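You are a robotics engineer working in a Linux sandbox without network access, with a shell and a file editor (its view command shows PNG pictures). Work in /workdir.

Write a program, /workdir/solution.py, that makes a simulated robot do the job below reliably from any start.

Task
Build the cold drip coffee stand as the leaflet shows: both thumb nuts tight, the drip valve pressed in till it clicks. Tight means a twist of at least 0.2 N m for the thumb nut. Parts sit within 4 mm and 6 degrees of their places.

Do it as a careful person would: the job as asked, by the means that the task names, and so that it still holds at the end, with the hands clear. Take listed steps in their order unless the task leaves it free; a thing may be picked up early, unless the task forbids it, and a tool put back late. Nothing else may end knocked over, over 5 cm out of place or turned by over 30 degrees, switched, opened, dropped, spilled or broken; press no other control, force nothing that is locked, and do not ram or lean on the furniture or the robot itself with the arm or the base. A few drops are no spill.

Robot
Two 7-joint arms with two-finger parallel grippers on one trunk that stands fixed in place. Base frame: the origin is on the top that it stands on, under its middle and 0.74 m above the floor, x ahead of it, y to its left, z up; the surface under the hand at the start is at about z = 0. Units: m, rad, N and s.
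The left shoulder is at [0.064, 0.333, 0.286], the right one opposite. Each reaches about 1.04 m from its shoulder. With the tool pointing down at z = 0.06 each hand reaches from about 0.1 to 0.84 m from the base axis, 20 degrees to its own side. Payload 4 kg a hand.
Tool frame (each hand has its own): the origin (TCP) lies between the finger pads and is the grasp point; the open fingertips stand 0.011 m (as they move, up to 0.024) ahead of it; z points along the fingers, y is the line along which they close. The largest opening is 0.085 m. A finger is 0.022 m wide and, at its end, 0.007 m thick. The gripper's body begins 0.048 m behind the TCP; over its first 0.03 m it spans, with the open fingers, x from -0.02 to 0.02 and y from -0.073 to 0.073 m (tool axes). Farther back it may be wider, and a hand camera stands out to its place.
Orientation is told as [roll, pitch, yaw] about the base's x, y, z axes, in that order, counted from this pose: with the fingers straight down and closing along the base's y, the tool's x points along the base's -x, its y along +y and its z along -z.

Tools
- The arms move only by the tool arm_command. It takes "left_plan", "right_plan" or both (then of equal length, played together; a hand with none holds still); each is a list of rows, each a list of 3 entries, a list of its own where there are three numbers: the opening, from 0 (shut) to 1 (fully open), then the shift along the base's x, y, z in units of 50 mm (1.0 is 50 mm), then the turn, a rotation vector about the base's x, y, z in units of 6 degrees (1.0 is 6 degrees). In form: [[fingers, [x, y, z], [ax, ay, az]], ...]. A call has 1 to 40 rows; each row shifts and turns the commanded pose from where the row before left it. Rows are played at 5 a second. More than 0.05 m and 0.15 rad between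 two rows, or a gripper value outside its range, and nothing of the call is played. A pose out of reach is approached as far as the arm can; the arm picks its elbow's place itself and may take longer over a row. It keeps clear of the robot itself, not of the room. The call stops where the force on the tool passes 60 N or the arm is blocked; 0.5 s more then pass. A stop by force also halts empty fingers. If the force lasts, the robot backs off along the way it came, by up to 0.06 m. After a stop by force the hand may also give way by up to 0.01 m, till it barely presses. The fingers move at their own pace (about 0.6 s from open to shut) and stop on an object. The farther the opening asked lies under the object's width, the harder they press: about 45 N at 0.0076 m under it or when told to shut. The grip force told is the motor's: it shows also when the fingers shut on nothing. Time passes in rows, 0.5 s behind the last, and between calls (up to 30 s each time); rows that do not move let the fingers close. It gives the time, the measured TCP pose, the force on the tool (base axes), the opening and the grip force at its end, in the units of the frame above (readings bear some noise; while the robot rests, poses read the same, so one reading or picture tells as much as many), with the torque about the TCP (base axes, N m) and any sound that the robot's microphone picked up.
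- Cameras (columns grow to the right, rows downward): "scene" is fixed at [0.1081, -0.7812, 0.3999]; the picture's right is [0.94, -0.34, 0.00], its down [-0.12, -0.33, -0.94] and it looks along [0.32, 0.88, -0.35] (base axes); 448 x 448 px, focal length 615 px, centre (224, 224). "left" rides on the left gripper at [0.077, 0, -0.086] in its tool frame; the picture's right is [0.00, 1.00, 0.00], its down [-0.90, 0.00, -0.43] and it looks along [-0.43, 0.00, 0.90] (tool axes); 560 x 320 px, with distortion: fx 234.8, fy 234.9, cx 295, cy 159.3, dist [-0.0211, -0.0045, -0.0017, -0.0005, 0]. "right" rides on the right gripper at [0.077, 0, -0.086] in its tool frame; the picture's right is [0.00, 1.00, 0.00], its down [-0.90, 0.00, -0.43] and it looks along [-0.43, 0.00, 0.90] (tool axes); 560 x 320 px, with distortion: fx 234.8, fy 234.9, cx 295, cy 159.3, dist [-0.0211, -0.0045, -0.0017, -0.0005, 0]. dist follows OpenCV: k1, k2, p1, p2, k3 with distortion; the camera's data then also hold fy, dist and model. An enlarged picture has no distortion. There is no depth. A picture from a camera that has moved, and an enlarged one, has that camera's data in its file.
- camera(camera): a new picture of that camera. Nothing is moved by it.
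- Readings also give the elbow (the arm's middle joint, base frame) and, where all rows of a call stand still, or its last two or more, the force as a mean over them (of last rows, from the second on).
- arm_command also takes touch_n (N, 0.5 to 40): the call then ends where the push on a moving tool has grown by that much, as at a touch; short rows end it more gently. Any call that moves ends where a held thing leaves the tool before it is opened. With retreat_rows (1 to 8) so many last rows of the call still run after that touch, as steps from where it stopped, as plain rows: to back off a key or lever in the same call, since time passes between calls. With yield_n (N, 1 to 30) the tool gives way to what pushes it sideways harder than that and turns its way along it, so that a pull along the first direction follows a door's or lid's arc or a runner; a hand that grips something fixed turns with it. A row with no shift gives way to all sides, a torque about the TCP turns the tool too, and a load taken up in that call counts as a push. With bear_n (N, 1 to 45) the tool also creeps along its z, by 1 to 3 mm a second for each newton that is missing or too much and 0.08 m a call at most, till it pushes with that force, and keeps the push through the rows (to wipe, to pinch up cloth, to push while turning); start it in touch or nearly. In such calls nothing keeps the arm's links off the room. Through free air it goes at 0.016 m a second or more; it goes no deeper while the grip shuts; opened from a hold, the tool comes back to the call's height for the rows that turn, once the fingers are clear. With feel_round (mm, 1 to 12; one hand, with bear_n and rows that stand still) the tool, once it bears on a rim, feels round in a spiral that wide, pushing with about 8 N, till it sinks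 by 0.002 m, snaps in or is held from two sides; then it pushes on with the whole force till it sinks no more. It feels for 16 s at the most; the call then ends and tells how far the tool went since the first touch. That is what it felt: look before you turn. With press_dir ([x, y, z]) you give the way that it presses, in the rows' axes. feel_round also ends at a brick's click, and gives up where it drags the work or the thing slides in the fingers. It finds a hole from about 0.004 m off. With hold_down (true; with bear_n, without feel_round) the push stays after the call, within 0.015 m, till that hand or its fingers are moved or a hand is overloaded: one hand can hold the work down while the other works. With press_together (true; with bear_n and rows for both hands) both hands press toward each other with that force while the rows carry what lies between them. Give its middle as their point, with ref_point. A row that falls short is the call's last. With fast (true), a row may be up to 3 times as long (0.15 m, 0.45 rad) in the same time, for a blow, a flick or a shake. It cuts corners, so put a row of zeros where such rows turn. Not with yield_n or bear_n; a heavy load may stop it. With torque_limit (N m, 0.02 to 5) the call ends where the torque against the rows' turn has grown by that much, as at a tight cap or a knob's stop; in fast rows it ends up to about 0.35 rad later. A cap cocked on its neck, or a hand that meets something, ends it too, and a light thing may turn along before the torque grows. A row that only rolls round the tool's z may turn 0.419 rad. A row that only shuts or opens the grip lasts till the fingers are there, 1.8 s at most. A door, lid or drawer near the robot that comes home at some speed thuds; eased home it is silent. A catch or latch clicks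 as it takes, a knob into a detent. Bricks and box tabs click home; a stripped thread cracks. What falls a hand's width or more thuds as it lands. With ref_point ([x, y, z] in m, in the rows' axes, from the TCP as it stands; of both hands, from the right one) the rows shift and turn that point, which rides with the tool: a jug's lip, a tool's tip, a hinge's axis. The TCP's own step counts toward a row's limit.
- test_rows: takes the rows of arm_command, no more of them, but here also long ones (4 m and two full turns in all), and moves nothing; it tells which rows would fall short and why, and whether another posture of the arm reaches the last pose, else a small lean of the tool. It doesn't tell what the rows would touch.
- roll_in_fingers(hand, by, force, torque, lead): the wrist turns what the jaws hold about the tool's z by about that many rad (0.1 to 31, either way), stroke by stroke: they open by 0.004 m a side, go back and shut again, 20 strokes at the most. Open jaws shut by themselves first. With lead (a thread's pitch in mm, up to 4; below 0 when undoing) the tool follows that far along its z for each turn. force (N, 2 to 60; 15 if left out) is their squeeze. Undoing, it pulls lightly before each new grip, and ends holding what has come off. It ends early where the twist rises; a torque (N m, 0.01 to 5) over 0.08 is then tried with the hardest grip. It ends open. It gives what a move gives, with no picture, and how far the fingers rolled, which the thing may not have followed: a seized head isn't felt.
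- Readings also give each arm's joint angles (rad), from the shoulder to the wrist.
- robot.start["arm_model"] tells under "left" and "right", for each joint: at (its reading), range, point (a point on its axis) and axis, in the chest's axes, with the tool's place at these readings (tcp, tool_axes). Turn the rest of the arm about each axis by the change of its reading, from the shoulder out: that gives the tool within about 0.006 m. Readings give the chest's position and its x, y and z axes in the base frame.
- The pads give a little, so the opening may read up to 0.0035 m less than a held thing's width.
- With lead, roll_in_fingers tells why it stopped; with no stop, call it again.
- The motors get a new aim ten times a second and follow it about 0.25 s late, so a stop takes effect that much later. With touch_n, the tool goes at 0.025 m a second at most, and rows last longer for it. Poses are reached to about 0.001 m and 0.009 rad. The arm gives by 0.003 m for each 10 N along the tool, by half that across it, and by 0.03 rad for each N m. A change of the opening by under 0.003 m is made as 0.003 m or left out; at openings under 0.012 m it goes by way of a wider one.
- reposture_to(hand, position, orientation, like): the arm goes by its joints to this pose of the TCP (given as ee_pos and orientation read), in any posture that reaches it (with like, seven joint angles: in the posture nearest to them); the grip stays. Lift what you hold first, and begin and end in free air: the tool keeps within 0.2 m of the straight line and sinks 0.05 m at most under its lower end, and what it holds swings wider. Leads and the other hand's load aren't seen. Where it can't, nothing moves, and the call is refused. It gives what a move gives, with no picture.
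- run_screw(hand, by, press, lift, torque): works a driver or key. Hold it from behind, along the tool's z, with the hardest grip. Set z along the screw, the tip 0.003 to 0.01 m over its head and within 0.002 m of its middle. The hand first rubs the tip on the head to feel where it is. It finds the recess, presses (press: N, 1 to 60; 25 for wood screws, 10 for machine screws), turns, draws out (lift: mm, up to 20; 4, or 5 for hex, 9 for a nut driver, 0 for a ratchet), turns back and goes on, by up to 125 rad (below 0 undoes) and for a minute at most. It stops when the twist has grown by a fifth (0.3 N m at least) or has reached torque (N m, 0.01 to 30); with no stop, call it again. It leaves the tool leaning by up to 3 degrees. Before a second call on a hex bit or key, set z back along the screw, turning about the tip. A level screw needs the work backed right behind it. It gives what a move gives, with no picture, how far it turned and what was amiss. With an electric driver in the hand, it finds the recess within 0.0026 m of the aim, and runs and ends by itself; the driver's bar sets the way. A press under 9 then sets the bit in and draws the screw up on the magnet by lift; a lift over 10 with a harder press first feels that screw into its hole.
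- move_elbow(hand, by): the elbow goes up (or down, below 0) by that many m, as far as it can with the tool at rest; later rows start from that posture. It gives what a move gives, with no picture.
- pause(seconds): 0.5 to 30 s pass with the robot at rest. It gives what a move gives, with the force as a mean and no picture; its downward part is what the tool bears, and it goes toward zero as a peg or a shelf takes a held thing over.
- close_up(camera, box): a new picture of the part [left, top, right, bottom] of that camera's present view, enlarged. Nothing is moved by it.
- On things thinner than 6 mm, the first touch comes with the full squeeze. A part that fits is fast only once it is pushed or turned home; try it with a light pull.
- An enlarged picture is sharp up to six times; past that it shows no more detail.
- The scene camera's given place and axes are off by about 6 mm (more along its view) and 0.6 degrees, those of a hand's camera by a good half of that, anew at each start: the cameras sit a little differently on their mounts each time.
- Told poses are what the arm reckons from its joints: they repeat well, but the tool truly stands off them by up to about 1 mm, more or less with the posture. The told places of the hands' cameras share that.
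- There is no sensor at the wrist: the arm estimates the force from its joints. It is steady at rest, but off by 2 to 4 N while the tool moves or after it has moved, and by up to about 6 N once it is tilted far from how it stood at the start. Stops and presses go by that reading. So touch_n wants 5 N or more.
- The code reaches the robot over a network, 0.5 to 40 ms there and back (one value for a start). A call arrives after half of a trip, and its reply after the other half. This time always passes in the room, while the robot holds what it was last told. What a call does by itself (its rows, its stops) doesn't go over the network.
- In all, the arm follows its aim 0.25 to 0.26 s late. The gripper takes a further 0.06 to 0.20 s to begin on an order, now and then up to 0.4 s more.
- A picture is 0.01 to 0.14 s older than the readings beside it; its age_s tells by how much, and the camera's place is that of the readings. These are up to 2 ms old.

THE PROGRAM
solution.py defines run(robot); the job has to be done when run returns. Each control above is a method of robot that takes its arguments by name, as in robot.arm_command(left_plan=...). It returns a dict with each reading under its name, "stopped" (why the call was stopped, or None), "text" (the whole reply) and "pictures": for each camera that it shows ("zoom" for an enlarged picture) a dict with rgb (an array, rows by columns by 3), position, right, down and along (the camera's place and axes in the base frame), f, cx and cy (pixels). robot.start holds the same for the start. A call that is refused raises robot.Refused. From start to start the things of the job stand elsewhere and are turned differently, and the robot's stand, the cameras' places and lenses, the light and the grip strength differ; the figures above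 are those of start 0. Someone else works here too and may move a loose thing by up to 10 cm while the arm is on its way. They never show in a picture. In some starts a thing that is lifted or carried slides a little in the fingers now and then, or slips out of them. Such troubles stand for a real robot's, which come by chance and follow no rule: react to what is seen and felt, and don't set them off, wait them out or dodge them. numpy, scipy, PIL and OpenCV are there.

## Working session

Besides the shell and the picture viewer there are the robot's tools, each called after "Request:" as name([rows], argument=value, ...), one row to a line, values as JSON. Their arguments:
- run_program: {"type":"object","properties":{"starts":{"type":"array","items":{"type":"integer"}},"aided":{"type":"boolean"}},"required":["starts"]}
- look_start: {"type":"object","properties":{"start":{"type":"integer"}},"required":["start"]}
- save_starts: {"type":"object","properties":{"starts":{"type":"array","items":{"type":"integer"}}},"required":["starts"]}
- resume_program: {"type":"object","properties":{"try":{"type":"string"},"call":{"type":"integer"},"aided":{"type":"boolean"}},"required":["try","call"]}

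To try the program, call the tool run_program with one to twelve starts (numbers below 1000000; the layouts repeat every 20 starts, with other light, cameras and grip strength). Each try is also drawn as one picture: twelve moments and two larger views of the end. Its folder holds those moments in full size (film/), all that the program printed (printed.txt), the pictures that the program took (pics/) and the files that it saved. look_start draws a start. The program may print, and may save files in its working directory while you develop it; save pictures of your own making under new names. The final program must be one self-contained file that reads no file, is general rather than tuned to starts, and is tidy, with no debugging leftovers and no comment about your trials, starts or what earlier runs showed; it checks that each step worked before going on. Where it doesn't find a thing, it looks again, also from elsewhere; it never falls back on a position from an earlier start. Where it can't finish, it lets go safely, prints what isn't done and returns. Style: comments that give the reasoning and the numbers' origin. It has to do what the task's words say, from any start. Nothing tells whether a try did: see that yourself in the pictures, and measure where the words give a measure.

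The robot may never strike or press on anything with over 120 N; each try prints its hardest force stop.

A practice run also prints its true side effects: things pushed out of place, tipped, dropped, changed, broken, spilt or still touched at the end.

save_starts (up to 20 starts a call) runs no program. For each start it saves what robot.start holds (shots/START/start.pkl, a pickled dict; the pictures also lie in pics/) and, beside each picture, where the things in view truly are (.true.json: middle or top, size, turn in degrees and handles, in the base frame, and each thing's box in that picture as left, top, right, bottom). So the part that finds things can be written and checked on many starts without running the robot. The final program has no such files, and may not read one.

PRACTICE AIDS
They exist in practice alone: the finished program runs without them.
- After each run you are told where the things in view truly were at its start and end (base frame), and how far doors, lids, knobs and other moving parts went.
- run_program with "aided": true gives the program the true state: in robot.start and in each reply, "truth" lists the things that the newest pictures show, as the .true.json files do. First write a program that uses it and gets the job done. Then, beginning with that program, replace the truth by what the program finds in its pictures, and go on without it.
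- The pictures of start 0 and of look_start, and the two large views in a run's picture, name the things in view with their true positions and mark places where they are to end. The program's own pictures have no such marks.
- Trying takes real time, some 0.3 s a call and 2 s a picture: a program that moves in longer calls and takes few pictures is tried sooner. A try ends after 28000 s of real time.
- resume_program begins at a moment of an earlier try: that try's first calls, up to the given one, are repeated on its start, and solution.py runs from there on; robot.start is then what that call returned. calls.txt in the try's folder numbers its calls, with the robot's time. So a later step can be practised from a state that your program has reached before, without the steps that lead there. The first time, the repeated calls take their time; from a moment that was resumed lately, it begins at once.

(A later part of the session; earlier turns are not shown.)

```bash
cd /workdir && cat src/d_motion.py src/e_plan.py
```

```text
# ----------------------------------------------------------------------------
# Moving an arm
# ----------------------------------------------------------------------------

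# What is fixed, from pictures of the room and with some centimetres to spare: the wall
# ahead with its shelf, the wall to the left, and the post that stands between the arms.
ROOM = [box(780, 900, -1000, 1000, 0, 1200), box(635, 800, -1000, 250, 555, 780),
        box(720, 800, -1000, 250, 450, 560), box(-300, 900, 770, 900, 0, 1200),
        cylinder(50, 0, 75), box(-125, 80, -35, 35, 60, 135),
        bar((0, 0, 100), (-400, 0, 1000), radius=28)]
ROW_SHIFT, ROW_TURN = 0.045, 0.135      # a tenth under what one row may do
LINK_RADIUS = 0.055


def steps_between(A, B, shift, turn):
    """Poses on the straight way from A (left out) to B."""
    d, w = B[:3, 3] - A[:3, 3], turn_between(A, B)
    n = int(max(1, np.ceil(np.linalg.norm(d) / shift), np.ceil(np.linalg.norm(w) / turn)))
    return [frame(A[:3, 3] + d * k / n, rot_of(w * k / n) @ A[:3, :3]) for k in range(1, n + 1)]


class Outline:
    """Points on the hand, and on what it carries, to test poses with."""

    _skins = {}

    def __init__(self, width, load=None):
        key = round(width, 3)
        if key not in self._skins:
            self._skins[key] = [np.vstack([s.skin() for s in solids(key)])
                                for solids in (hand_solids, finger_solids)]
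        self.body, self.fingers = self._skins[key]
        self.points = np.vstack(self._skins[key] + ([] if load is None else [load]))


class Arm:
    def __init__(self, robot, name):
        self.robot, self.name = robot, name
        self.chain = Chain(robot.start, name)
        self.other, self.load = None, None
        self.note(robot.start)
        self.aim = self.pose            # rows count from the commanded pose
        self.opening = self.width
        self.camera = Camera(self, robot.start["pictures"][name])

    def note(self, reply):
        def get(key):
            return np.array(reply[f"{self.name}_{key}"], float)

        turn = Rotation.from_euler("xyz", get("orientation")).as_matrix()
        pose = frame(get("ee_pos"), turn @ FINGERS_DOWN)
        if self.load:
            self.load.pose = pose @ inverse(self.pose) @ self.load.pose
        self.pose = pose
        self.width = float(get("gripper_width"))
        self.force, self.torque = get("wrist_force"), get("ft_torque")
        self.elbow = get("elbow")
        self.angles = get("joint angles") * self.chain.signs
        return reply

    def solids(self):
        """This arm as it stands, for the other arm to keep clear of."""
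        wrist = self.pose[:3, 3] - self.chain.hand * self.pose[:3, 2]
        joints = np.array([self.chain.shoulder, self.elbow, wrist]) / MM
        links = [bar(a, b, radius=60) for a, b in zip(joints, joints[1:])]
        return links + [self.foot(), cylinder(100, -370, 25).moved(self.pose)]

    def hand_screens(self, T):
        hand = finger_solids(self.width) + [s for s in hand_solids(self.width) if s.high[2] > -0.07]
        return [s.moved(T) for s in hand]

    def screens(self):
        """What of the robot can stand between this hand's camera and the table."""
        return self.hand_screens(self.pose) + self.solids()[:3] + self.other.solids() + ROOM[-3:]

    def foot(self):
        x, y, z = self.chain.shoulder / MM
        return cylinder(52, 0, z + 50, x, y)

    def gap(self, T, outline, solids, most=0.03):
        """Clearance of hand and forearm at this pose from the solids, the room and the robot."""
        solids = solids + ROOM + self.other.solids()
        body = apply(T, outline.body)
        most = min(most, body[:, 2].min())
        most = gap_between(apply(T, outline.points), solids + [self.foot()], most)
        if most > 0:
            elbow = self.chain.forward(self.chain.angles(T))[1]
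            wrist = T[:3, 3] - self.chain.hand * T[:3, 2]
            links = np.vstack([np.linspace(wrist + 0.08 * T[:3, 2], wrist, 4),
                               np.linspace(wrist, elbow, 10)])
            most = gap_between(links, solids, most + LINK_RADIUS) - LINK_RADIUS
        return most

    def slack(self, T):
        """How far the nearest joint is from its end at this pose; below 0 it is out of reach."""
        a = self.chain.angles(T)
        if np.linalg.norm(self.chain.forward(a)[0][:3, 3] - T[:3, 3]) > 1e-4:
            return -1.0
        return self.chain.slack(a)

    def play(self, poses, opening=None, still=0, **options):
        """Sends the poses as rows, and `still` rows of rest after them."""
        if opening is not None:
            self.opening = float(np.clip(opening, 0, FULL_OPEN))
        grip = min(1.0, self.opening / FULL_OPEN)
        poses = list(poses)
        poses += [poses[-1] if poses else self.aim] * still
        for first in range(0, len(poses), 40):
            rows = []
            for T in poses[first:first + 40]:
                rows.append([grip, ((T[:3, 3] - self.aim[:3, 3]) / 0.05).tolist(),
                             (turn_between(self.aim, T) / (6 * DEG)).tolist()])
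                self.aim = T
            reply = self.note(self.robot.arm_command(**{self.name + "_plan": rows}, **options))
            # Poses are reached to 1 mm and 0.009 rad. Well beyond that, the command has
            # been cut short, and the next rows count from where the tool is.
            if reply["stopped"] or self.off(self.aim, 4 * MM, 0.03):
                "changed by as much" in reply["text"] or note("short", (self.aim[:3, 3] - self.pose[:3, 3]) / MM, reply["stopped"] or reply["text"][-300:])
                self.aim = self.pose
            if self.load and self.width < self.held_width - 4 * MM:
                part, self.load = self.load, None
                raise Trouble(f"the {part.kind.name} has slipped out of the fingers")
            if reply["stopped"]:
                break
        return reply

    def off(self, T, shift, turn):
        return (np.linalg.norm(T[:3, 3] - self.pose[:3, 3]) > shift
                or np.linalg.norm(turn_between(self.pose, T)) > turn)

    def line(self, T, opening=None, speed=0.15, still=0, **options):
        """Straight to T at this speed (m/s; rows are played at 5 a second)."""
        poses = steps_between(self.aim, T, min(speed / 5, ROW_SHIFT), ROW_TURN)
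        return self.play(poses, opening, still, **options)

    def grip(self, opening):
        return self.play([], opening, still=2)

    def rise(self, T, height, inward):
        """Joint angles on the way up from T and in toward the shoulder, giving way where a joint would end."""
        low, high = self.chain.limits()
        low[:6], high[:6], low[6], high[6] = low[:6] + 0.08, high[:6] - 0.08, -9, 9
        first = self.chain.angles(T)
        low, high = np.minimum(low, first), np.maximum(high, first)
        shift = UP * (height - T[2, 3]) + inward * unit((self.chain.shoulder - T[:3, 3]) * [1, 1, 0])
        way = np.array([self.chain.angles(shifted(T, k * shift))
                        for k in np.linspace(0, 1, int(np.ceil(np.linalg.norm(shift) / 0.02)) + 1)])
        return np.clip(np.unwrap(way, axis=0), low, high)

    def route(self, goal, outline, solids, deck):
        """A clear way to the goal: up, across above the deck's height, and down; the lowest that will do."""
        ends = self.aim, goal
        aloft = solids + [box(0, 800, -800, 800, -100, deck / MM - 20)]

        def clear(way, near, need):
            return all(self.gap(self.chain.forward(a)[0], outline, near, need + MM) >= need for a in way)

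        @functools.cache
        def leg(end, height, inward):
            way = self.rise(ends[end], height, inward)
            need = np.clip(self.gap(ends[end], outline, solids) - 2 * MM, -MM / 2, 0.01)
            return way if clear(way[1:], solids, need) else None

        tops = [{(max(z, T[2, 3]), inward) for z in (0, *np.arange(0.22, 0.55, 0.06)) for inward in (0, 0.12)}
                for T in ends]
        for up, down in sorted(itertools.product(*tops), key=lambda pair: np.sum(pair)):
            out, back = leg(0, *up), leg(1, *down)
            if out is None or back is None:
                continue
            # The last joint cannot pass its ends: count it from where it really stands.
            out[:, 6] += 2 * np.pi * np.round((self.angles[6] - out[0, 6]) / (2 * np.pi))
            change = np.abs(back[-1] - out[-1]) @ [0.6, 0.7, 0, 0.6, 0.4, 0.4, 0.15]
            across = np.linspace(out[-1], back[-1], int(change / 0.015) + 3)[1:-1]
            if clear(across[::6], aloft, 0.02) and clear(across, aloft, 0.02):
                return [[self.chain.forward(a)[0] for a in way] for way in (out, across, back[::-1])]
        return None

    def follow(self, legs, opening=None):
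        """Plays a route in rows as long as they may be, with the corners kept."""
        poses = [self.aim]
        for leg in legs:
            for k, T in enumerate(leg):
                if k + 1 == len(leg) or len(steps_between(poses[-1], leg[k + 1], ROW_SHIFT, ROW_TURN)) > 1:
                    poses += steps_between(poses[-1], T, ROW_SHIFT, ROW_TURN)
        return self.play(poses[1:], opening, still=2)


# ----------------------------------------------------------------------------
# Choosing how to hold a part
# ----------------------------------------------------------------------------

DECK = 0.14         # nothing that stands loose on the table is higher


class Hold:
    """A way to hold an upright part, in mm and degrees.

    The pads meet it `width` apart, at `height` on its axis (or `aside` of that toward the
    camera), `depth` behind the fingertips. They come `spare` wider and leave `loose` wider.
    A hold that is not `final` only serves to move the part on the table.
    """

    def __init__(self, width, height, depth, tilt, aside=0, spare=20, loose=10, final=True):
        self.width, self.height, self.depth = width * MM, height * MM, depth * MM
        self.tilt, self.aside, self.final = tilt * DEG, aside * MM, final
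        self.opening, self.release = self.width + spare * MM, self.width + loose * MM

    def tool(self, pose, heading):
        at = pose[:3, 3] + rot_z(heading) @ [-self.aside, 0, self.height]
        T = tool_pose(at, heading, self.tilt)
        return shifted(T, (self.depth - fingertip(self.width)) * T[:3, 2])


def holds(width, height, depth, tilts, **more):
    return [Hold(width, height, depth, tilt, **more) for tilt in tilts]


# In the order of preference. A long sleeve is held aslant, so that the rod passes the palm;
# the tips stay above a lid's flange and a shelf's underside, since those come to bear.
HOLDS = {
    LONG: holds(19, 104, 14, (45, 55, 38, -65, -75)),
    SHORT: holds(19, 69, 14, (45, 35, 55, 20, -65)),
    JUG: holds(58, 45, 9, (0, 20, -20, 35, -35, 50, -50), spare=16, loose=7),
    SHELF: [Hold(56, 6, 4.5, tilt, aside, 14) for tilt in (0, 10, -10, 20, -20, 30, -30) for aside in (0, 20, -20)],
    CUP: holds(55, 55, 10, (0, 15, -15, 30, -30, 45, -45)),
    FILTER: holds(12, 40, 4, (0,), loose=3.5) + holds(12, 39, 6, (25, -25, 40, -40), final=False),
    CUP_LID: holds(55, 11.5, 3, (0, 15, -15, 28, -28)),
    NUT: holds(27, 10, 6, (0,)) + holds(27, 10.5, 2.5, (20, -20, 30, -30, 40, -40), final=False),
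    TANK: holds(55, 86, 11, (0, 15, -15, 30, -30, 45, -45)),
    VALVE: holds(22, 115, 6, (20, -20, 35, -35, 50, -50, 0)),
}
HOLDS[TANK_LID] = HOLDS[CUP_LID]


class Stance:
    """A pose of the tool at a part, the pose straight above from which it comes, and how roomy it is."""

    def __init__(self, pose, above, merit):
        self.pose, self.above, self.merit = pose, above, merit


def clearance(arm, T, outline, part, solids):
    """Least gap of the hand from the solids. The fingers may be at the part, and just above what it stands on."""
    tips = apply(T, outline.fingers)
    lowest = tips[:, 2].min()
    if lowest < 1 * MM:
        return 0.0
    beside = [s for s in solids if s.high[2] > lowest - 0.3 * MM
              and np.linalg.norm(s.pose[:2, 3] - part.pose[:2, 3]) > 3 * MM]
    gap = gap_between(tips, beside)
    gap = gap_between(apply(T, outline.body), solids, gap)
    # The hand is true to the part that it holds, so that 4 mm from it are as good as 12 from others.
    gap = min(gap, 3 * gap_between(apply(T, outline.body), part.solids()))
    return arm.gap(T, outline, [], gap) if gap > 0 else gap


def best_stance(arm, hold, part, solids, lift, opening, better_than=0.0):
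    """The heading with most room, if the hand comes down on the part by `lift` or more. Merit 1 is ample."""
    outline = Outline(opening)
    headings = np.arange(0, 360, 10) * DEG if part.kind.round else yaw_of(part.pose) + np.array([0, np.pi])
    options = []
    for heading in headings:
        T = hold.tool(part.pose, heading)
        rise = max(lift, DECK + 5 * MM - apply(T, outline.points)[:, 2].min())
        way = [shifted(T, UP * z) for z in np.linspace(0, rise, int(rise / 0.05) + 2)]
        slack = min(arm.slack(way[k]) for k in (0, len(way) // 2, -1))
        options.append((slack, way))
    best = None
    for slack, way in sorted(options, key=lambda option: -option[0]):
        merit = min(1.0, slack / 0.2)
        for T in way:
            if merit > better_than:
                merit = min(merit, clearance(arm, T, outline, part, solids) / (12 * MM))
        if merit > better_than:
            best, better_than = Stance(way[0], way[-1], merit), merit
    return best
```

```bash
cd /workdir && cat src/f_task.py src/dev.py; cat build.sh; cat dv.py; cat tmp/off.py tmp/tr.py
```

```text
# ----------------------------------------------------------------------------
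# The table: what stands where, and getting about over it
# ----------------------------------------------------------------------------

KIT = (SHELF, SHELF, LONG, LONG, SHORT, SHORT, TANK, CUP, NUT, NUT, VALVE, CUP_LID, TANK_LID, FILTER, JUG)
# What a part rests in at the start, under the part's own frame; these stay where they are.
HOLDERS = {LONG: [cylinder(32, -10, 0), cylinder(4, 0, 20)], SHELF: [box(-51, 51, -45, 45, -12, 0)],
           VALVE: [cylinder(40, -5, 27)]}
HOLDERS[SHORT] = HOLDERS[LONG]
SIDE = {"left": 1, "right": -1}
SURE = 0.27


def viewpoint(arm, target, distance, heading, tilt):
    """The tool's pose that shows the target in the middle of what the fingers leave free."""
    T = tool_pose((0, 0, 0), heading, tilt)
    ray = tool_pose((0, 0, 0), heading, tilt + 10 * DEG)[:3, 2]
    return shifted(T, target - distance * ray - apply(T, arm.camera.mount[:3, 3]))


class Bench:
    def __init__(self, robot):
        self.robot = robot
        self.arms = [Arm(robot, name) for name in HANDS]
        self.arms[0].other, self.arms[1].other = self.arms[::-1]
        self.base, self.leaflet, self.table = None, None, TABLE
        self.loose, self.fitted, self.holders = [], [], []

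    def stand(self):
        return [self.base] + self.fitted

    def things(self):
        return [t for t in (self.base, self.leaflet) if t] + self.fitted + self.loose

    def solids(self, *without):
        return solids_of(t for t in self.things() if t not in without) + self.holders

    def park_pose(self, arm):
        return tool_pose((0.14, SIDE[arm.name] * 0.60, 0.42), -SIDE[arm.name] * 90 * DEG)

    def travel(self, arm, goal, opening=None):
        """Takes the tool, and what it holds, to the goal through free air."""
        width = arm.width if opening is None else max(opening, arm.width)
        outline = Outline(min(width, FULL_OPEN), arm.load and apply(inverse(arm.pose), arm.load.skin()))
        # Until all is found, anything may be as high as the rods.
        deck = DECK if self.leaflet else (ROD_TOP + 12) * MM
        for _ in range(3):
            legs = arm.route(goal, outline, self.solids(arm.load), deck)
            if legs is None:
                raise Trouble(f"the {arm.name} arm has no clear way")
            reply = arm.follow(legs, opening)
            if reply["stopped"]:
                raise Trouble(f"the {arm.name} arm was stopped on its way: {reply['stopped']}")
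            if not arm.off(goal, 3 * MM, 0.03):
                return
        raise Trouble(f"the {arm.name} arm falls short")

    def park(self, arm):
        if arm.off(self.park_pose(arm), 0.02, 0.2):
            self.travel(arm, self.park_pose(arm))

    def can_be(self, arm, T):
        return arm.slack(T) > 0.05 and arm.gap(T, Outline(FULL_OPEN), self.solids()) > 0.02

    def views_of_table(self, arm, shift=0.0):
        self.park(arm.other)
        side, views = SIDE[arm.name], []
        for x, y in ((0.24, 0.50), (0.46, 0.46), (0.46, 0.18), (0.24, 0.12)):
            T = tool_pose((x + shift, side * (y - shift) + 0.02, 0.38), -side * 90 * DEG, -8 * DEG)
            if self.can_be(arm, T):
                self.travel(arm, T, FULL_OPEN)
                views.append(arm.camera.look())
        return views

    def calibrate(self, arm):
        """Looks at the base from above on four sides, and aslant from two."""
        self.park(arm.other)
        middle = self.base.pose[:3, 3] + UP * 0.13
        sights = [(k * 90, -12, 0.33) for k in range(4)] + [(90, 28, 0.40), (270, 28, 0.40)]
        poses = [viewpoint(arm, middle, distance, yaw_of(self.base.pose) + heading * DEG, tilt * DEG)
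                 for heading, tilt, distance in sights]
        views = []
        for T in sorted(poses, key=lambda T: arm.chain.angles(T)[6]):
            if self.can_be(arm, T):
                self.travel(arm, T, FULL_OPEN)
                views.append(arm.camera.look(self.base.skin(), 15 * MM))
        if not arm.camera.calibrate(views, self.base, []):
            raise Trouble(f"the {arm.name} camera does not make out the base")

    def identify(self, views, kinds, known):
        """Things of these kinds, as far as the views leave no doubt about them."""
        fixed = [arm.foot() for arm in self.arms] + ROOM
        found = []
        for kind in kinds:
            thing, sure = detect(views, kind, known + found, self.table, fixed)
            sure > 0.35 or note("detect", kind.name, thing and thing.pose[:2, 3], sure)
            if sure > SURE:
                found.append(thing)
        return found

    def survey(self):
        """Finds the base, calibrates the cameras on it, and finds all else."""
        for arm in sorted(self.arms, key=lambda arm: -abs(arm.pose[1, 3])):
            self.park(arm)
        seen = {arm: self.views_of_table(arm) for arm in self.arms}
        views = sum(seen.values(), [])
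        self.table = table_top(views)
        self.base, = self.identify(views, [BASE], [])
        for arm in self.arms[::-1]:
            self.calibrate(arm)
            for view in seen[arm]:
                view.pose = view.pose @ arm.camera.error
        self.leaflet, *self.loose = self.identify(views, (LEAFLET, *KIT), [self.base])
        self.holders = [s.moved(t.pose) for t in self.loose for s in HOLDERS.get(t.kind, [])]


# ----------------------------------------------------------------------------
# The job
# ----------------------------------------------------------------------------

class Step:
    """A part's place, in mm: `x` along the base and its underside at `z`.

    It goes into, or over, a rim of this radius that a part of the kind `into` has at the height `mouth`.
    """

    def __init__(self, kind, x, z, into, mouth, radius):
        self.kind, self.into, self.mouth = kind, into, mouth * MM
        self.place = frame((x * MM, 0, z * MM))
        self.rims = np.vstack([ring(radius, mouth, at)[:, :3] for at in (RODS if kind is SHELF else [x])])


LOWER = PLATE_TOP + 120 + 10        # the shelves' upper faces
UPPER = LOWER + 85 + 10
FOOT = 13.5                         # cup and tank hang this far into a shelf

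CUP_TOP, TANK_TOP = LOWER - FOOT + 68, UPPER - FOOT + 101

STEPS = [*(Step(LONG, x, PLATE_TOP, BASE, ROD_TOP, 4) for x in RODS),
         Step(JUG, 0, RECESS_FLOOR, BASE, PLATE_TOP, 31),
         Step(SHELF, 0, LOWER - 10, BASE, ROD_TOP, 4),
         Step(CUP, 0, LOWER - FOOT, SHELF, LOWER, 21.5),
         Step(FILTER, 0, LOWER - FOOT + 17, CUP, CUP_TOP, 25),
         Step(CUP_LID, 0, CUP_TOP - 7, CUP, CUP_TOP, 25),
         *(Step(SHORT, x, LOWER, BASE, ROD_TOP, 4) for x in RODS),
         Step(SHELF, 0, UPPER - 10, BASE, ROD_TOP, 4),
         *(Step(NUT, x, UPPER, BASE, ROD_TOP, 4) for x in RODS),
         Step(TANK, 0, UPPER - FOOT, SHELF, UPPER, 21.5),
         Step(TANK_LID, 0, TANK_TOP - 7, TANK, TANK_TOP, 25),
         Step(VALVE, 0, TANK_TOP + 8 - 108, TANK_LID, TANK_TOP + 8, 8)]
TOUCH = 7.0


class Move:
    """One hand taking one part from one stance to another."""

    def __init__(self, arm, hold, part, pick, put):
        self.arm, self.hold, self.part, self.pick, self.put = arm, hold, part, pick, put
        self.merit = min(pick.merit, put.merit)


class Builder(Bench):
    def plan(self, parts, goal, final, enough=0.75):
        """The roomiest way to bring one of the parts to the goal; the first with enough room will do."""
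        kind, best = parts[0].kind, None
        lift = max(s.high[2] for s in solids_of(self.stand())) + 0.025 - goal[2, 3] if final else 0.04
        for hold in HOLDS[kind]:
            for part in parts if hold.final or not final else []:
                solids = self.solids(part)
                for arm in sorted(self.arms, key=lambda arm: -SIDE[arm.name] * (part.pose[1, 3] - 0.03)):
                    least = best.merit if best else 0.1
                    with self.parked(arm.other):
                        pick = best_stance(arm, hold, part, solids, 0.04, hold.opening, least)
                        put = pick and best_stance(arm, hold, Thing(kind, goal), solids, lift, hold.release, least)
                    if put:
                        best = Move(arm, hold, part, pick, put)
            if best and best.merit >= enough:
                break
        return best

    @contextlib.contextmanager
    def parked(self, arm):
        """Lets the arm count as parked while the other's moves are planned."""
        kept = arm.pose, arm.elbow
        arm.pose = self.park_pose(arm)
        arm.elbow = arm.chain.forward(arm.chain.angles(arm.pose))[1]
        yield
        arm.pose, arm.elbow = kept

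    def locate(self, arm, things, usual, utmost, points=None):
        """Takes a close picture and corrects the things' pose by it."""
        points = np.vstack([t.skin() for t in things]) if points is None else points
        view = arm.camera.look(points, 12 * MM)
        screens = solids_of(t for t in self.things() if t not in things)
        found = track([view], things, screens, usual, utmost, things[0].pose[:3, 3])
        note("locate", things[0].kind.name, found, view, things, screens, arm)
        if found.support > 0.4:
            for thing in things:
                thing.pose = found.moved @ thing.pose
        return found.support > 0.4

    def lower(self, arm, by, touch=TOUCH, still=1):
        """Goes straight down; tells whether something was touched on the way."""
        before = arm.aim
        reply = arm.line(shifted(arm.aim, -UP * by), touch_n=touch, still=still)
        if reply["stopped"]:
            arm.aim = shifted(before, UP * (arm.pose[2, 3] - before[2, 3]))
        note("lower", by / MM, bool(reply["stopped"]), (arm.pose[:3, 3] - before[:3, 3]) / MM, arm.force)
        return bool(reply["stopped"])

    def lift(self, arm, height):
        reply = arm.line(shifted(arm.aim, UP * max(0, height - arm.aim[2, 3])), speed=0.1, still=1)
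        if reply["stopped"]:
            raise Trouble(f"the {arm.name} arm was stopped as it rose: {reply['stopped']}")

    def in_hand(self, arm, view=None):
        """Takes a close picture of the held part and corrects its pose by it."""
        part, none = arm.load, np.zeros(3)
        x, y, z = arm.pose[:3, :3].T
        slack = [np.r_[6 * MM * x, none], np.r_[6 * MM * z, none], np.r_[none, 4 * DEG * y], np.r_[0.4 * MM * y, none]]
        view = view or arm.camera.look(part.skin(), 10 * MM)
        found = track([view], [part], [], np.array(slack) * [[0.1], [0.1], [0.1], [1]], slack, arm.pose[:3, 3] + 0.012 * z)
        note("in_hand", part.kind.name, found, view, [part], [], arm)
        if found.support > 0.4:
            part.pose = found.moved @ part.pose
        return found

    def pick(self, move):
        arm, hold, part = move.arm, move.hold, move.part
        self.park(arm.other)
        self.travel(arm, move.pick.above, hold.opening)
        before, turn = part.pose, not part.kind.round
        if not self.locate(arm, [part], on_table(1.5 * MM, turn * DEG), on_table(10 * MM, 4 * turn * DEG)):
            raise Trouble(f"the {part.kind.name} is not where it was")
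        moved = part.pose @ inverse(before)
        arm.line(moved @ move.pick.above)
        if self.lower(arm, arm.aim[2, 3] - move.pick.pose[2, 3], still=2):
            raise Trouble("the fingers met something")
        if not self.locate(arm, [part], on_table(0.7 * MM, turn * 0.5 * DEG), on_table(5 * MM, 2 * turn * DEG)):
            raise Trouble(f"the {part.kind.name} is not between the fingers")
        note("at grip", (inverse(arm.pose) @ part.pose @ inverse(before) @ move.pick.pose)[:3, 3] / MM)
        arm.grip(0.0)
        note("grip", arm.width / MM, arm.force)
        if abs(arm.width - hold.width) > 4 * MM:
            raise Trouble(f"the fingers shut to {arm.width / MM:.0f} mm on the {part.kind.name}")
        # The pads have drawn it to their middle, and square to them.
        y = arm.pose[:3, 1]
        part.pose = shifted(part.pose, y * (y @ (arm.pose[:3, 3] - part.pose[:3, 3])))
        if not part.kind.round:
            turn = (np.arctan2(y[1], y[0]) - yaw_of(part.pose)) % np.pi - np.pi / 2
            part.pose = part.pose @ frame(rot=rot_z(turn))
        arm.load, arm.held_width = part, arm.width
        self.lift(arm, move.pick.above[2, 3])
        self.in_hand(arm)

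    def error(self, part, goal):
        """The motion that would make the part stand at the goal."""
        yaw = yaw_of(part.pose)
        if not part.kind.round:
            yaw += (yaw_of(goal) - yaw + np.pi / 2) % np.pi - np.pi / 2
        return standing(*goal[:3, 3], yaw) @ inverse(part.pose)

    def step_aside(self, arm, points):
        """Moves a little, if need be, so that the held part does not hide these points from the camera."""
        outline = Outline(arm.width, apply(inverse(arm.pose), arm.load.skin()))
        side = arm.pose[:3, 1]
        ahead = np.cross(side, UP)
        options = []
        for x, y, z in itertools.product((0, 0.03, 0.06), (0, 0.055, -0.055), (0, 0.03)):
            shift = x * ahead + y * side + z * UP
            T = shifted(arm.aim, shift)
            if arm.slack(T) > 0.03 and arm.gap(T, outline, self.solids(arm.load)) > 12 * MM:
                hiding = Thing(arm.load.kind, shifted(arm.load.pose, shift)).solids()
                seen = arm.camera.foresee(T).shows(np.vstack([points + UP * 2 * MM, points + 5 * MM * ahead]), hiding)
                options.append((seen.mean() - 2 * np.linalg.norm(shift), tuple(shift)))
        shift = np.array(max(options, default=(0, (0, 0, 0)))[1])
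        note("aside", shift / MM, max(options, default=0))
        if shift.any():
            arm.line(shifted(arm.aim, shift), still=1)

    def find_mouth(self, arm, step, into, goal):
        """Looks at where the part is to go in, and corrects the goal by it."""
        rims = apply(goal @ inverse(step.place), step.rims)
        middle = rims.mean(0)
        view = arm.camera.look(np.vstack([rims + UP * 5 * MM, rims - UP * 22 * MM]), 14 * MM)
        things = [into] if into.kind is not SHELF else [into, self.base]
        screens = solids_of(t for t in self.things() if t not in things)
        # The hand is not quite where it is told, nor quite so turned.
        usual = np.diag([0.8 * MM, 0.8 * MM, 0.4 * MM, 0.1 * DEG, 0.1 * DEG, 0.3 * DEG])
        found = track([view], things, screens, usual, on_table(5 * MM, (step.kind is SHELF) * DEG), middle)
        note("locate", into.kind.name, found, view, things, screens, arm, middle)
        if found.support < 0.45:
            raise Trouble(f"the {into.kind.name} does not show where it was")
        return motion(np.r_[apply(found.moved, middle) - middle, 0, 0, yaw_of(found.moved)], middle) @ goal

    def put(self, move, step):
        arm, hold, part = move.arm, move.hold, move.part
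        into = [t for t in self.stand() if t.kind is step.into][-1]
        goal = self.base.pose @ step.place
< truncated lines 302-351 >
...          move = self.plan(parts, self.base.pose @ step.place, True)
                note("STEP", step.kind.name, move and (move.arm.name, move.hold.tilt / DEG, move.hold.aside / MM, move.merit))
                home = move.part.pose
                try:
                    self.pick(move)
                except Trouble as trouble:
                    note("TROUBLE", trouble)
                    if move.arm.width > 3 * MM and move.arm.opening == 0:
                        self.lower(move.arm, move.arm.pose[2, 3] - move.pick.pose[2, 3])
                    move.arm.grip(move.hold.opening)
                    move.part.pose = home
                    self.lift(move.arm, move.pick.above[2, 3])
                    continue
                self.put(move, step)
                break
            else:
                raise Trouble("gave up")

# ---- development only
import pickle, time, traceback, sys, os, glob
np.set_printoptions(precision=2, suppress=True, linewidth=200)
LOG=[]; TRUTH={}; _n=[0]; CALLS=[0]
KINDS={k.name:k for k in (BASE,LEAFLET,*KIT)}
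def _draw(view,things,screens,name):
    k=2
    im=cv2.resize(np.clip(view.rgb[...,::-1],0,255).astype(np.uint8),None,fx=k,fy=k,interpolation=cv2.INTER_CUBIC)
    m=Match(view,things,screens,0.6*MM)
    for p,c in zip(view.project(m.points),m.clear):
        cv2.circle(im,tuple(np.round(((p+0.5)*k-0.5)*16).astype(int)),20,(0,int(255*min(1,c*1.5)),int(255*(1-c))),-1,cv2.LINE_AA,4)
    cv2.imwrite(name,im,[cv2.IMWRITE_JPEG_QUALITY,88])
def _ps(ss): return [(s.pose,s.half,s.radius,s.bore) for s in ss]
def _pack(v): return dict(rgb=v.rgb.astype(np.uint8),f=v.f,cx=v.centre[0],cy=v.centre[1],pose=v.pose,robot=_ps(v.robot))
def note(tag,*a):
    if tag in ('locate','in_hand'):
        name,f,view,things,screens=a[:5]; _n[0]+=1
        P=things[0].pose if len(a)<7 else frame(a[6]); Q=f.moved@P; d=(Q[:3,3]-P[:3,3])/MM; w=turn_between(P,Q)/DEG
        tool=None
        if len(a)>5:
            tool=a[5].pose; h=np.arctan2(tool[1,1],tool[0,1])-np.pi/2; R=rot_z(h); d=d@R; w=w@R
        print(f'  #{_n[0]} {tag} {name}: sup {f.support:.2f} n {f.points} shift {d} turn {w}')
        _draw(view,[Thing(t.kind,f.moved@t.pose) for t in things],screens,f'v{_n[0]:03d}_{tag}.jpg')
        LOG.append(dict(n=_n[0],tag=tag,view=_pack(view),things=[(t.kind.name,t.pose.copy()) for t in things],screens=_ps(screens),moved=f.moved,tool=tool,truth=dict(TRUTH)))
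    elif tag=='shot':
        _n[0]+=1; view,arm,b=a; th=b.stand()+[arm.load]
        _draw(view,th,[],f'v{_n[0]:03d}_shot.jpg')
        LOG.append(dict(n=_n[0],tag=tag,view=_pack(view),things=[(t.kind.name,t.pose.copy()) for t in th],tool=arm.pose,truth=dict(TRUTH)))
    elif tag=='STATE':
        b,k=a; T=lambda t:(t.kind.name,t.pose)
        pickle.dump(dict(base=T(b.base),leaflet=T(b.leaflet),loose=[T(t) for t in b.loose],fitted=[T(t) for t in b.fitted],holders=_ps(b.holders),table=_ps([b.table]),
            arms=[(x.aim,x.opening,x.camera.error,x.camera.mount,x.camera.picture) for x in b.arms],calls=CALLS[0]),open(f'state{k}.pkl','wb'))
        print(f'== state {k} at call {CALLS[0]}')
    else: print(('' if tag=='STEP' else '  ')+tag,*[f'{x:.2f}' if isinstance(x,(float,np.floating)) else x for x in a])
class Counting:
    def __init__(s,r): s.r=r; s.Refused=r.Refused; s.start=r.start
    def __getattr__(s,n):
        def f(**k):
            CALLS[0]+=1; x=getattr(s.r,n)(**k)
            for key in x:
                if 'sound' in key or 'heard' in key or 'microphone' in key: print('   SOUND',key,x[key])
            TRUTH['last']=x.get('truth')
            if n=='arm_command' and x['stopped'] is None and x['text'].split('chest axes')[-1].strip().count('\n'): print('   TEXT',x['text'].split('chest axes')[-1].split('\n',1)[1].strip())
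            return x
        return f
def run(robot):
    robot=Counting(robot); first=0
    cfg=eval(open('/workdir/tmp/resume.txt').read() or 'None')
    if robot.start['clock']>0:
        folder,first=cfg
        st=pickle.load(open(f'/workdir/runs/{folder}/state{first}.pkl','rb')); CALLS[0]=st['calls']
        robot.start=dict(robot.start); robot.start['pictures']={h:a[4] for h,a in zip(HANDS,st['arms'])}
    b=Builder(robot)
    try:
        if robot.start['clock']>0:
            T=lambda t:Thing(KINDS[t[0]],t[1])
            b.base,b.leaflet,b.loose,b.fitted=T(st['base']),T(st['leaflet']),[T(t) for t in st['loose']],[T(t) for t in st['fitted']]
            b.holders=[Solid(*s) for s in st['holders']]; b.table=Solid(*st['table'][0])
            for x,a in zip(b.arms,st['arms']): x.aim,x.opening,x.camera.error,x.camera.mount=a[:4]
        else:
            b.survey()
            print('cal',[(a.camera.error[:3,3]/MM,turn_between(np.eye(4),a.camera.error)/MM) for a in b.arms],b.base.pose[:2,3]/MM,yaw_of(b.base.pose)/DEG)
        for k in range(first,len(STEPS)):
            note('STATE',b,k)
            b.build(STEPS[k:k+1])
    except Exception as e:
        traceback.print_exc(file=sys.stdout)
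    pickle.dump(LOG,open('log.pkl','wb'))
#!/bin/bash
cd /workdir; cat src/[a-f]_*.py "$@" > solution.py; python3 -m py_compile solution.py
import glob,pickle,sys,time
exec(''.join(open(f'/workdir/src/{n}.py').read() for n in ('a_geometry','b_parts','c_vision')))
from mont import mont
np.set_printoptions(precision=3,suppress=True,linewidth=160)
KN={'stand base':BASE,'long sleeve':LONG,'short sleeve':SHORT,'stand shelf':SHELF,'coffee jug':JUG,'grounds cup':CUP,'water tank':TANK,'steel filter':FILTER,'cup lid':CUP_LID,'tank lid':TANK_LID,'thumb nut':NUT,'drip valve':VALVE}
def truth_things(tr):
    return [Thing(KN[t['name']],standing(*t['centre'][:2],t['foot_top_z'][0],t['yaw']*DEG)) for t in tr if t['name'] in KN]
def load_run(s): return pickle.load(open(sorted(glob.glob(f'/workdir/runs/01?_start{s}/data.pkl')+glob.glob(f'/workdir/runs/009_start{s}/data.pkl'))[-1],'rb'))
def draw(view,things,screens=(),k=2,crop=True,within=1.0,gain=1.0):
    im=cv2.resize(np.clip(view.rgb[...,::-1]*gain,0,255).astype(np.uint8),None,fx=k,fy=k,interpolation=cv2.INTER_CUBIC)
    m=Match(view,things,screens,within*MM)
    uv=view.project(m.points)
    for p,q,c in zip(uv,m.found,m.clear):
        cv2.circle(im,tuple(np.round(((p+0.5)*k-0.5)*16).astype(int)),12,(0,int(255*min(1,c*1.5)),int(255*(1-c))),-1,cv2.LINE_AA,4)
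    if crop and len(uv):
        a=np.maximum(((uv.min(0)-12)*k).astype(int),0); b=((uv.max(0)+12)*k).astype(int)
        im=im[a[1]:b[1],a[0]:b[0]]
    return np.ascontiguousarray(im)
def views_of(d,hand,tags):
    xs=[x for x in d['data'] if x['hand']==hand]
    mounts=[inverse(x['pose'])@camera_frame(x['pic']) for x in xs]
    M=frame([0.077,0,-0.086],Rotation.from_matrix([m[:3,:3] for m in mounts]).mean().as_matrix())
    out=[]
    for x in xs:
        if x['tag'] in tags:
            pic=dict(x['pic'])
            if 'dist' in pic:
                K=np.array([[pic['f'],0,pic['cx']],[0,pic['f'],pic['cy']],[0,0,1]])
                pic['rgb']=cv2.undistort(pic['rgb'],K,np.array(pic['dist']))
            tool=frame(x['pose'][:3,3],camera_frame(pic)[:3,:3]@M[:3,:3].T)
            out.append(View(pic,tool@M,robot_solids(hand,tool,x['angles']))); out[-1].tag=x['tag']; out[-1].name=hand
    return out,M
def plot(sets,lims,size=700,labels=None):
    im=np.full((size,size,3),255,np.uint8)
    def px(p): return ((p[:,0]-lims[0])/(lims[1]-lims[0])*size).astype(int),(size-(p[:,1]-lims[2])/(lims[3]-lims[2])*size).astype(int)
    for t in np.arange(-4,4,0.5):
        x,y=px(np.array([[t,t]])); cv2.line(im,(x[0],0),(x[0],size),(220,220,220)); cv2.line(im,(0,y[0]),(size,y[0]),(220,220,220))
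        cv2.putText(im,str(t),(x[0],size-3),0,0.4,(0,0,0)); cv2.putText(im,str(t),(2,y[0]),0,0.4,(0,0,0))
    for p,c in sets:
        for x,y in zip(*px(p)): cv2.circle(im,(int(x),int(y)),2,c,-1)
    return im

_st=pickle.load(open('/workdir/shots/0/start.pkl','rb'))
CH={h:Chain(_st,h) for h in HANDS}
def robot_solids(hand,tool,angles,width=0.085):
    front=[s.moved(tool) for s in finger_solids(width)+[s for s in hand_solids(width) if s.high[2]>-0.07]]
    c=CH[hand]; el=c.forward(angles)[1]; wr=tool[:3,3]-c.hand*tool[:3,2]
    return front+[bar(c.shoulder/MM,el/MM,radius=55),bar(el/MM,wr/MM,radius=50),cylinder(52,0,335,60,330),cylinder(52,0,335,60,-330),cylinder(50,0,135)]
def calibrate(views,base,screens):
    ms=[]
    for v in views:
        f=fit([v],[base],screens,np.vstack([on_table(8*MM,2*DEG),[0,0,5*MM,0,0,0]]),base.pose[:3,3])
        ms.append(Match(v,[Thing(base.kind,f.moved@base.pose)],screens,0.8*MM))
        ms[-1].points=apply(inverse(f.moved),ms[-1].points)
    n=len(views); c=base.pose[:3,3]
    def res(p):
        E=motion(p[:6],np.zeros(3)); B=motion(np.array([p[6],p[7],0,0,0,p[8]]),c)
        return np.concatenate([m.residuals(motion(np.r_[p[9+3*i:12+3*i],0,0,0],c)@B,m.view.pose@E) for i,m in enumerate(ms)])
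    p,err=solve(res,np.r_[[3*MM]*3,[0.35*DEG]*3,10*MM,10*MM,3*DEG,[0.15*MM]*(3*n)],8)
    return p,err,ms,res(p)
def calibrated(s,tags=('wide','zoom','cal')):
    import os
    d=load_run(s); th=truth_things(d['truth']); out=[]
    fn=f'/workdir/tmp/cal_{s}.pkl'; E=pickle.load(open(fn,'rb')) if os.path.exists(fn) else {}
    for hand in HANDS:
        if hand not in E: E[hand]=motion(calibrate(views_of(d,hand,('cal',))[0],th[0],solids_of(th[1:]))[0][:6],np.zeros(3))
        vs=views_of(d,hand,tags)[0]
        for v in vs: v.pose=v.pose@E[hand]
        out+=vs
    pickle.dump(E,open(fn,'wb'))
    return out,th

KK={k.name:k for k in list(KN.values())+[LEAFLET]}
def load_log(run): return {l['n']:l for l in pickle.load(open(glob.glob(f'/workdir/runs/{run}*/log.pkl')[0],'rb'))}
def logview(l):
    v=l['view']; return View(v,v['pose'],[Solid(*s) for s in v['robot']])
def logthings(l,moved=False): return [Thing(KK[n],(l['moved'] if moved else np.eye(4))@p) for n,p in l['things']]
def over(view,edges,pose,k=4,centre=None,half=(70,60),gain=1.0,col=(0,0,255)):
    """edges: list of edge arrays in the frame pose"""
    P=apply(pose,np.vstack(edges)[:,:3]); uv=view.project(P)
    c=uv.mean(0) if centre is None else view.project(np.array(centre)[None])[0]
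    M=np.array([[k,0,k*(half[0]-c[0])],[0,k,k*(half[1]-c[1])]],float)
    im=cv2.warpAffine(np.clip(view.rgb[...,::-1]*gain,0,255).astype(np.uint8),M,(2*half[0]*k,2*half[1]*k),flags=cv2.INTER_CUBIC)
    for p in uv@M[:,:2].T+M[:,2]: cv2.circle(im,tuple(np.round(p*16).astype(int)),22,col,-1,cv2.LINE_AA,4)
    return im

def measure(make,q0,prior,obs,pose_sd=(0.4,0.4,0.4),rounds=3,within=1.0,solids=None):
    """make(q)->(edges,walls); obs: list of (view,pose,screens)"""
    q=np.array(q0,float); n=len(q); poses=[o[1] for o in obs]
    def K(q):
        k=Kind.__new__(Kind); k.edges,k.walls=make(q); k.solids=solids or []; k.see_through=not solids; return k
    def pts(q,v,P):
        rows=K(q).contour(apply(inverse(P),v.pose[:3,3])); return rows
    off=np.zeros((len(obs),3))
    for it in range(rounds):
        A=[];b=[];sup=[]
        for i,(v,P0,scr) in enumerate(obs):
            P=shifted(P0,off[i]*MM); rows=pts(q,v,P); eid=np.concatenate([[k]*len(r) for k,r in enumerate(rows)]); R=np.vstack(rows)
            X=apply(P,R[:,:3]); T=R[:,3:]@P[:3,:3].T
            al=(v.project(X+1e-4*T)-v.project(X))/1e-4
            ok=v.shows(X,scr,[s.moved(P) for s in solids or []])&(np.linalg.norm(al,axis=1)>0.15*v.scale(X))
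            nr=unit(al)[:,::-1]*[1,-1]
            if ok.sum()<5: continue
            f,c=v.edges_near(X[ok],nr[ok],within*MM*(1 if it<rounds-1 else 0.6)); uv=v.project(X[ok])
            r=((uv-f)*nr[ok]).sum(1); J=np.zeros((ok.sum(),n+3*len(obs)))
            for k in range(n):
                d=np.zeros(n); d[k]=1e-4; R2=np.vstack(pts(q+d,v,P))
                if len(R2)==len(R): J[:,k]=((v.project(apply(P,R2[ok,:3]))-uv)*nr[ok]).sum(1)/1e-4
            for k in range(3): J[:,n+3*i+k]=((v.project(X[ok]+np.eye(3)[k]*1e-6)-uv)*nr[ok]).sum(1)/1e-3
            w=c/np.hypot(0.4,0.2*MM*v.scale(X[ok])); w=w*np.sqrt(np.minimum(1,6/np.bincount(eid[ok])[eid[ok]])/(1+(w*r/1.5)**2))
            A.append(J*w[:,None]); b.append(r*w); sup.append(np.c_[eid[ok],c])
        A=np.vstack(A); b=np.concatenate(b); sd=np.r_[prior,np.tile(pose_sd,len(obs))]; x0=np.r_[q-q0,off.ravel()]
        C=np.linalg.inv(A.T@A+np.diag(1/sd**2)); dx=-C@(A.T@b+x0/sd**2); q=q+dx[:n]; off+=dx[n:].reshape(-1,3)
    s=np.vstack(sup)
    print('q',q,'\nerr',np.sqrt(np.diag(C))[:n],'\nclear per edge',np.array([s[s[:,0]==k,1].mean() if (s[:,0]==k).any() else 0 for k in range(int(s[:,0].max())+1)]),'\noff mean',off.mean(0),'sd',off.std(0))
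    return q,[shifted(o[1],d*MM) for o,d in zip(obs,off)]
def prof(pts): return [(a[0],a[1],b[0],b[1],0) for a,b in zip(pts,pts[1:])]
TN={v.name:k for k,v in KN.items()}
def true_obs(run,name,tags=('locate','in_hand'),maxtilt=0):
    out=[]
    for fn in sorted(glob.glob(f'/workdir/runs/{run}*/log.pkl')):
      for l in pickle.load(open(fn,'rb')):
        if l['tag'] in tags and l['things'][0][0]==name:
            P=l['things'][0][1]; t=[x for x in l['truth']['last'] or [] if x['name']==TN[name]]
            if not t: continue
            t=min(t,key=lambda x:np.linalg.norm(np.array(x['centre'])-P[:3,3]))
            if t['tilt']>maxtilt: continue
            Q=standing(*t['centre'][:2],t['foot_top_z'][0],yaw_of(l['moved']@P))
            out.append((logview(l),Q,[Solid(*s) for s in l['screens']])); out[-1][0].n=(fn.split('/')[-2],l['n'])
    return out
import os,sys
sys.path.insert(0,'/workdir')
exec(open('/workdir/dv.py').read().replace("for n in ('a_geometry','b_parts','c_vision')","for n in [os.path.basename(f)[:-3] for f in sorted(glob.glob('/workdir/src/[a-h]_*.py'))]"))
def note(*a): pass
class R0: start=_st
def load_state(run,k):
    st=pickle.load(open(glob.glob(f'/workdir/runs/{run}*/state{k}.pkl')[0],'rb')); b=Builder(R0)
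    T=lambda t:Thing(KK[t[0]],t[1])
    b.base,b.leaflet,b.loose,b.fitted=T(st['base']),T(st['leaflet']),[T(t) for t in st['loose']],[T(t) for t in st['fitted']]
    b.holders=[Solid(*s) for s in st['holders']]; b.table=Solid(*st['table'][0])
    for x,a in zip(b.arms,st['arms']):
        x.aim,x.opening,x.camera.error,x.camera.mount=a[:4]; x.pose=x.aim; x.width=x.opening; x.angles=x.chain.angles(x.pose); x.elbow=x.chain.forward(x.angles)[1]
    return b
import pickle,sys,glob,numpy as np
np.set_printoptions(precision=1,suppress=True)
L=pickle.load(open(glob.glob(f'/workdir/runs/{sys.argv[1]}*/log.pkl')[0],'rb'))
N={'jug':'coffee jug','base':'stand base','shelf':'stand shelf','filter':'steel filter'}
for l in L:
    if l['n']<int(sys.argv[2]) or (len(sys.argv)>3 and l['n']>int(sys.argv[3])): continue
    n,P=l['things'][-1 if l['tag']=='shot' else 0]; Q=l.get('moved',np.eye(4))@P
    t=[x for x in l['truth']['last'] or [] if x['name']==N.get(n,n)]
    t=min(t,key=lambda x:np.linalg.norm(np.array(x['centre'])-P[:3,3])) if t else None
    print(l['n'],l['tag'],n,P[:3,3]*1e3,Q[:3,3]*1e3,t and (t['centre'][:2],t['foot_top_z'][0],t['tilt']))
```

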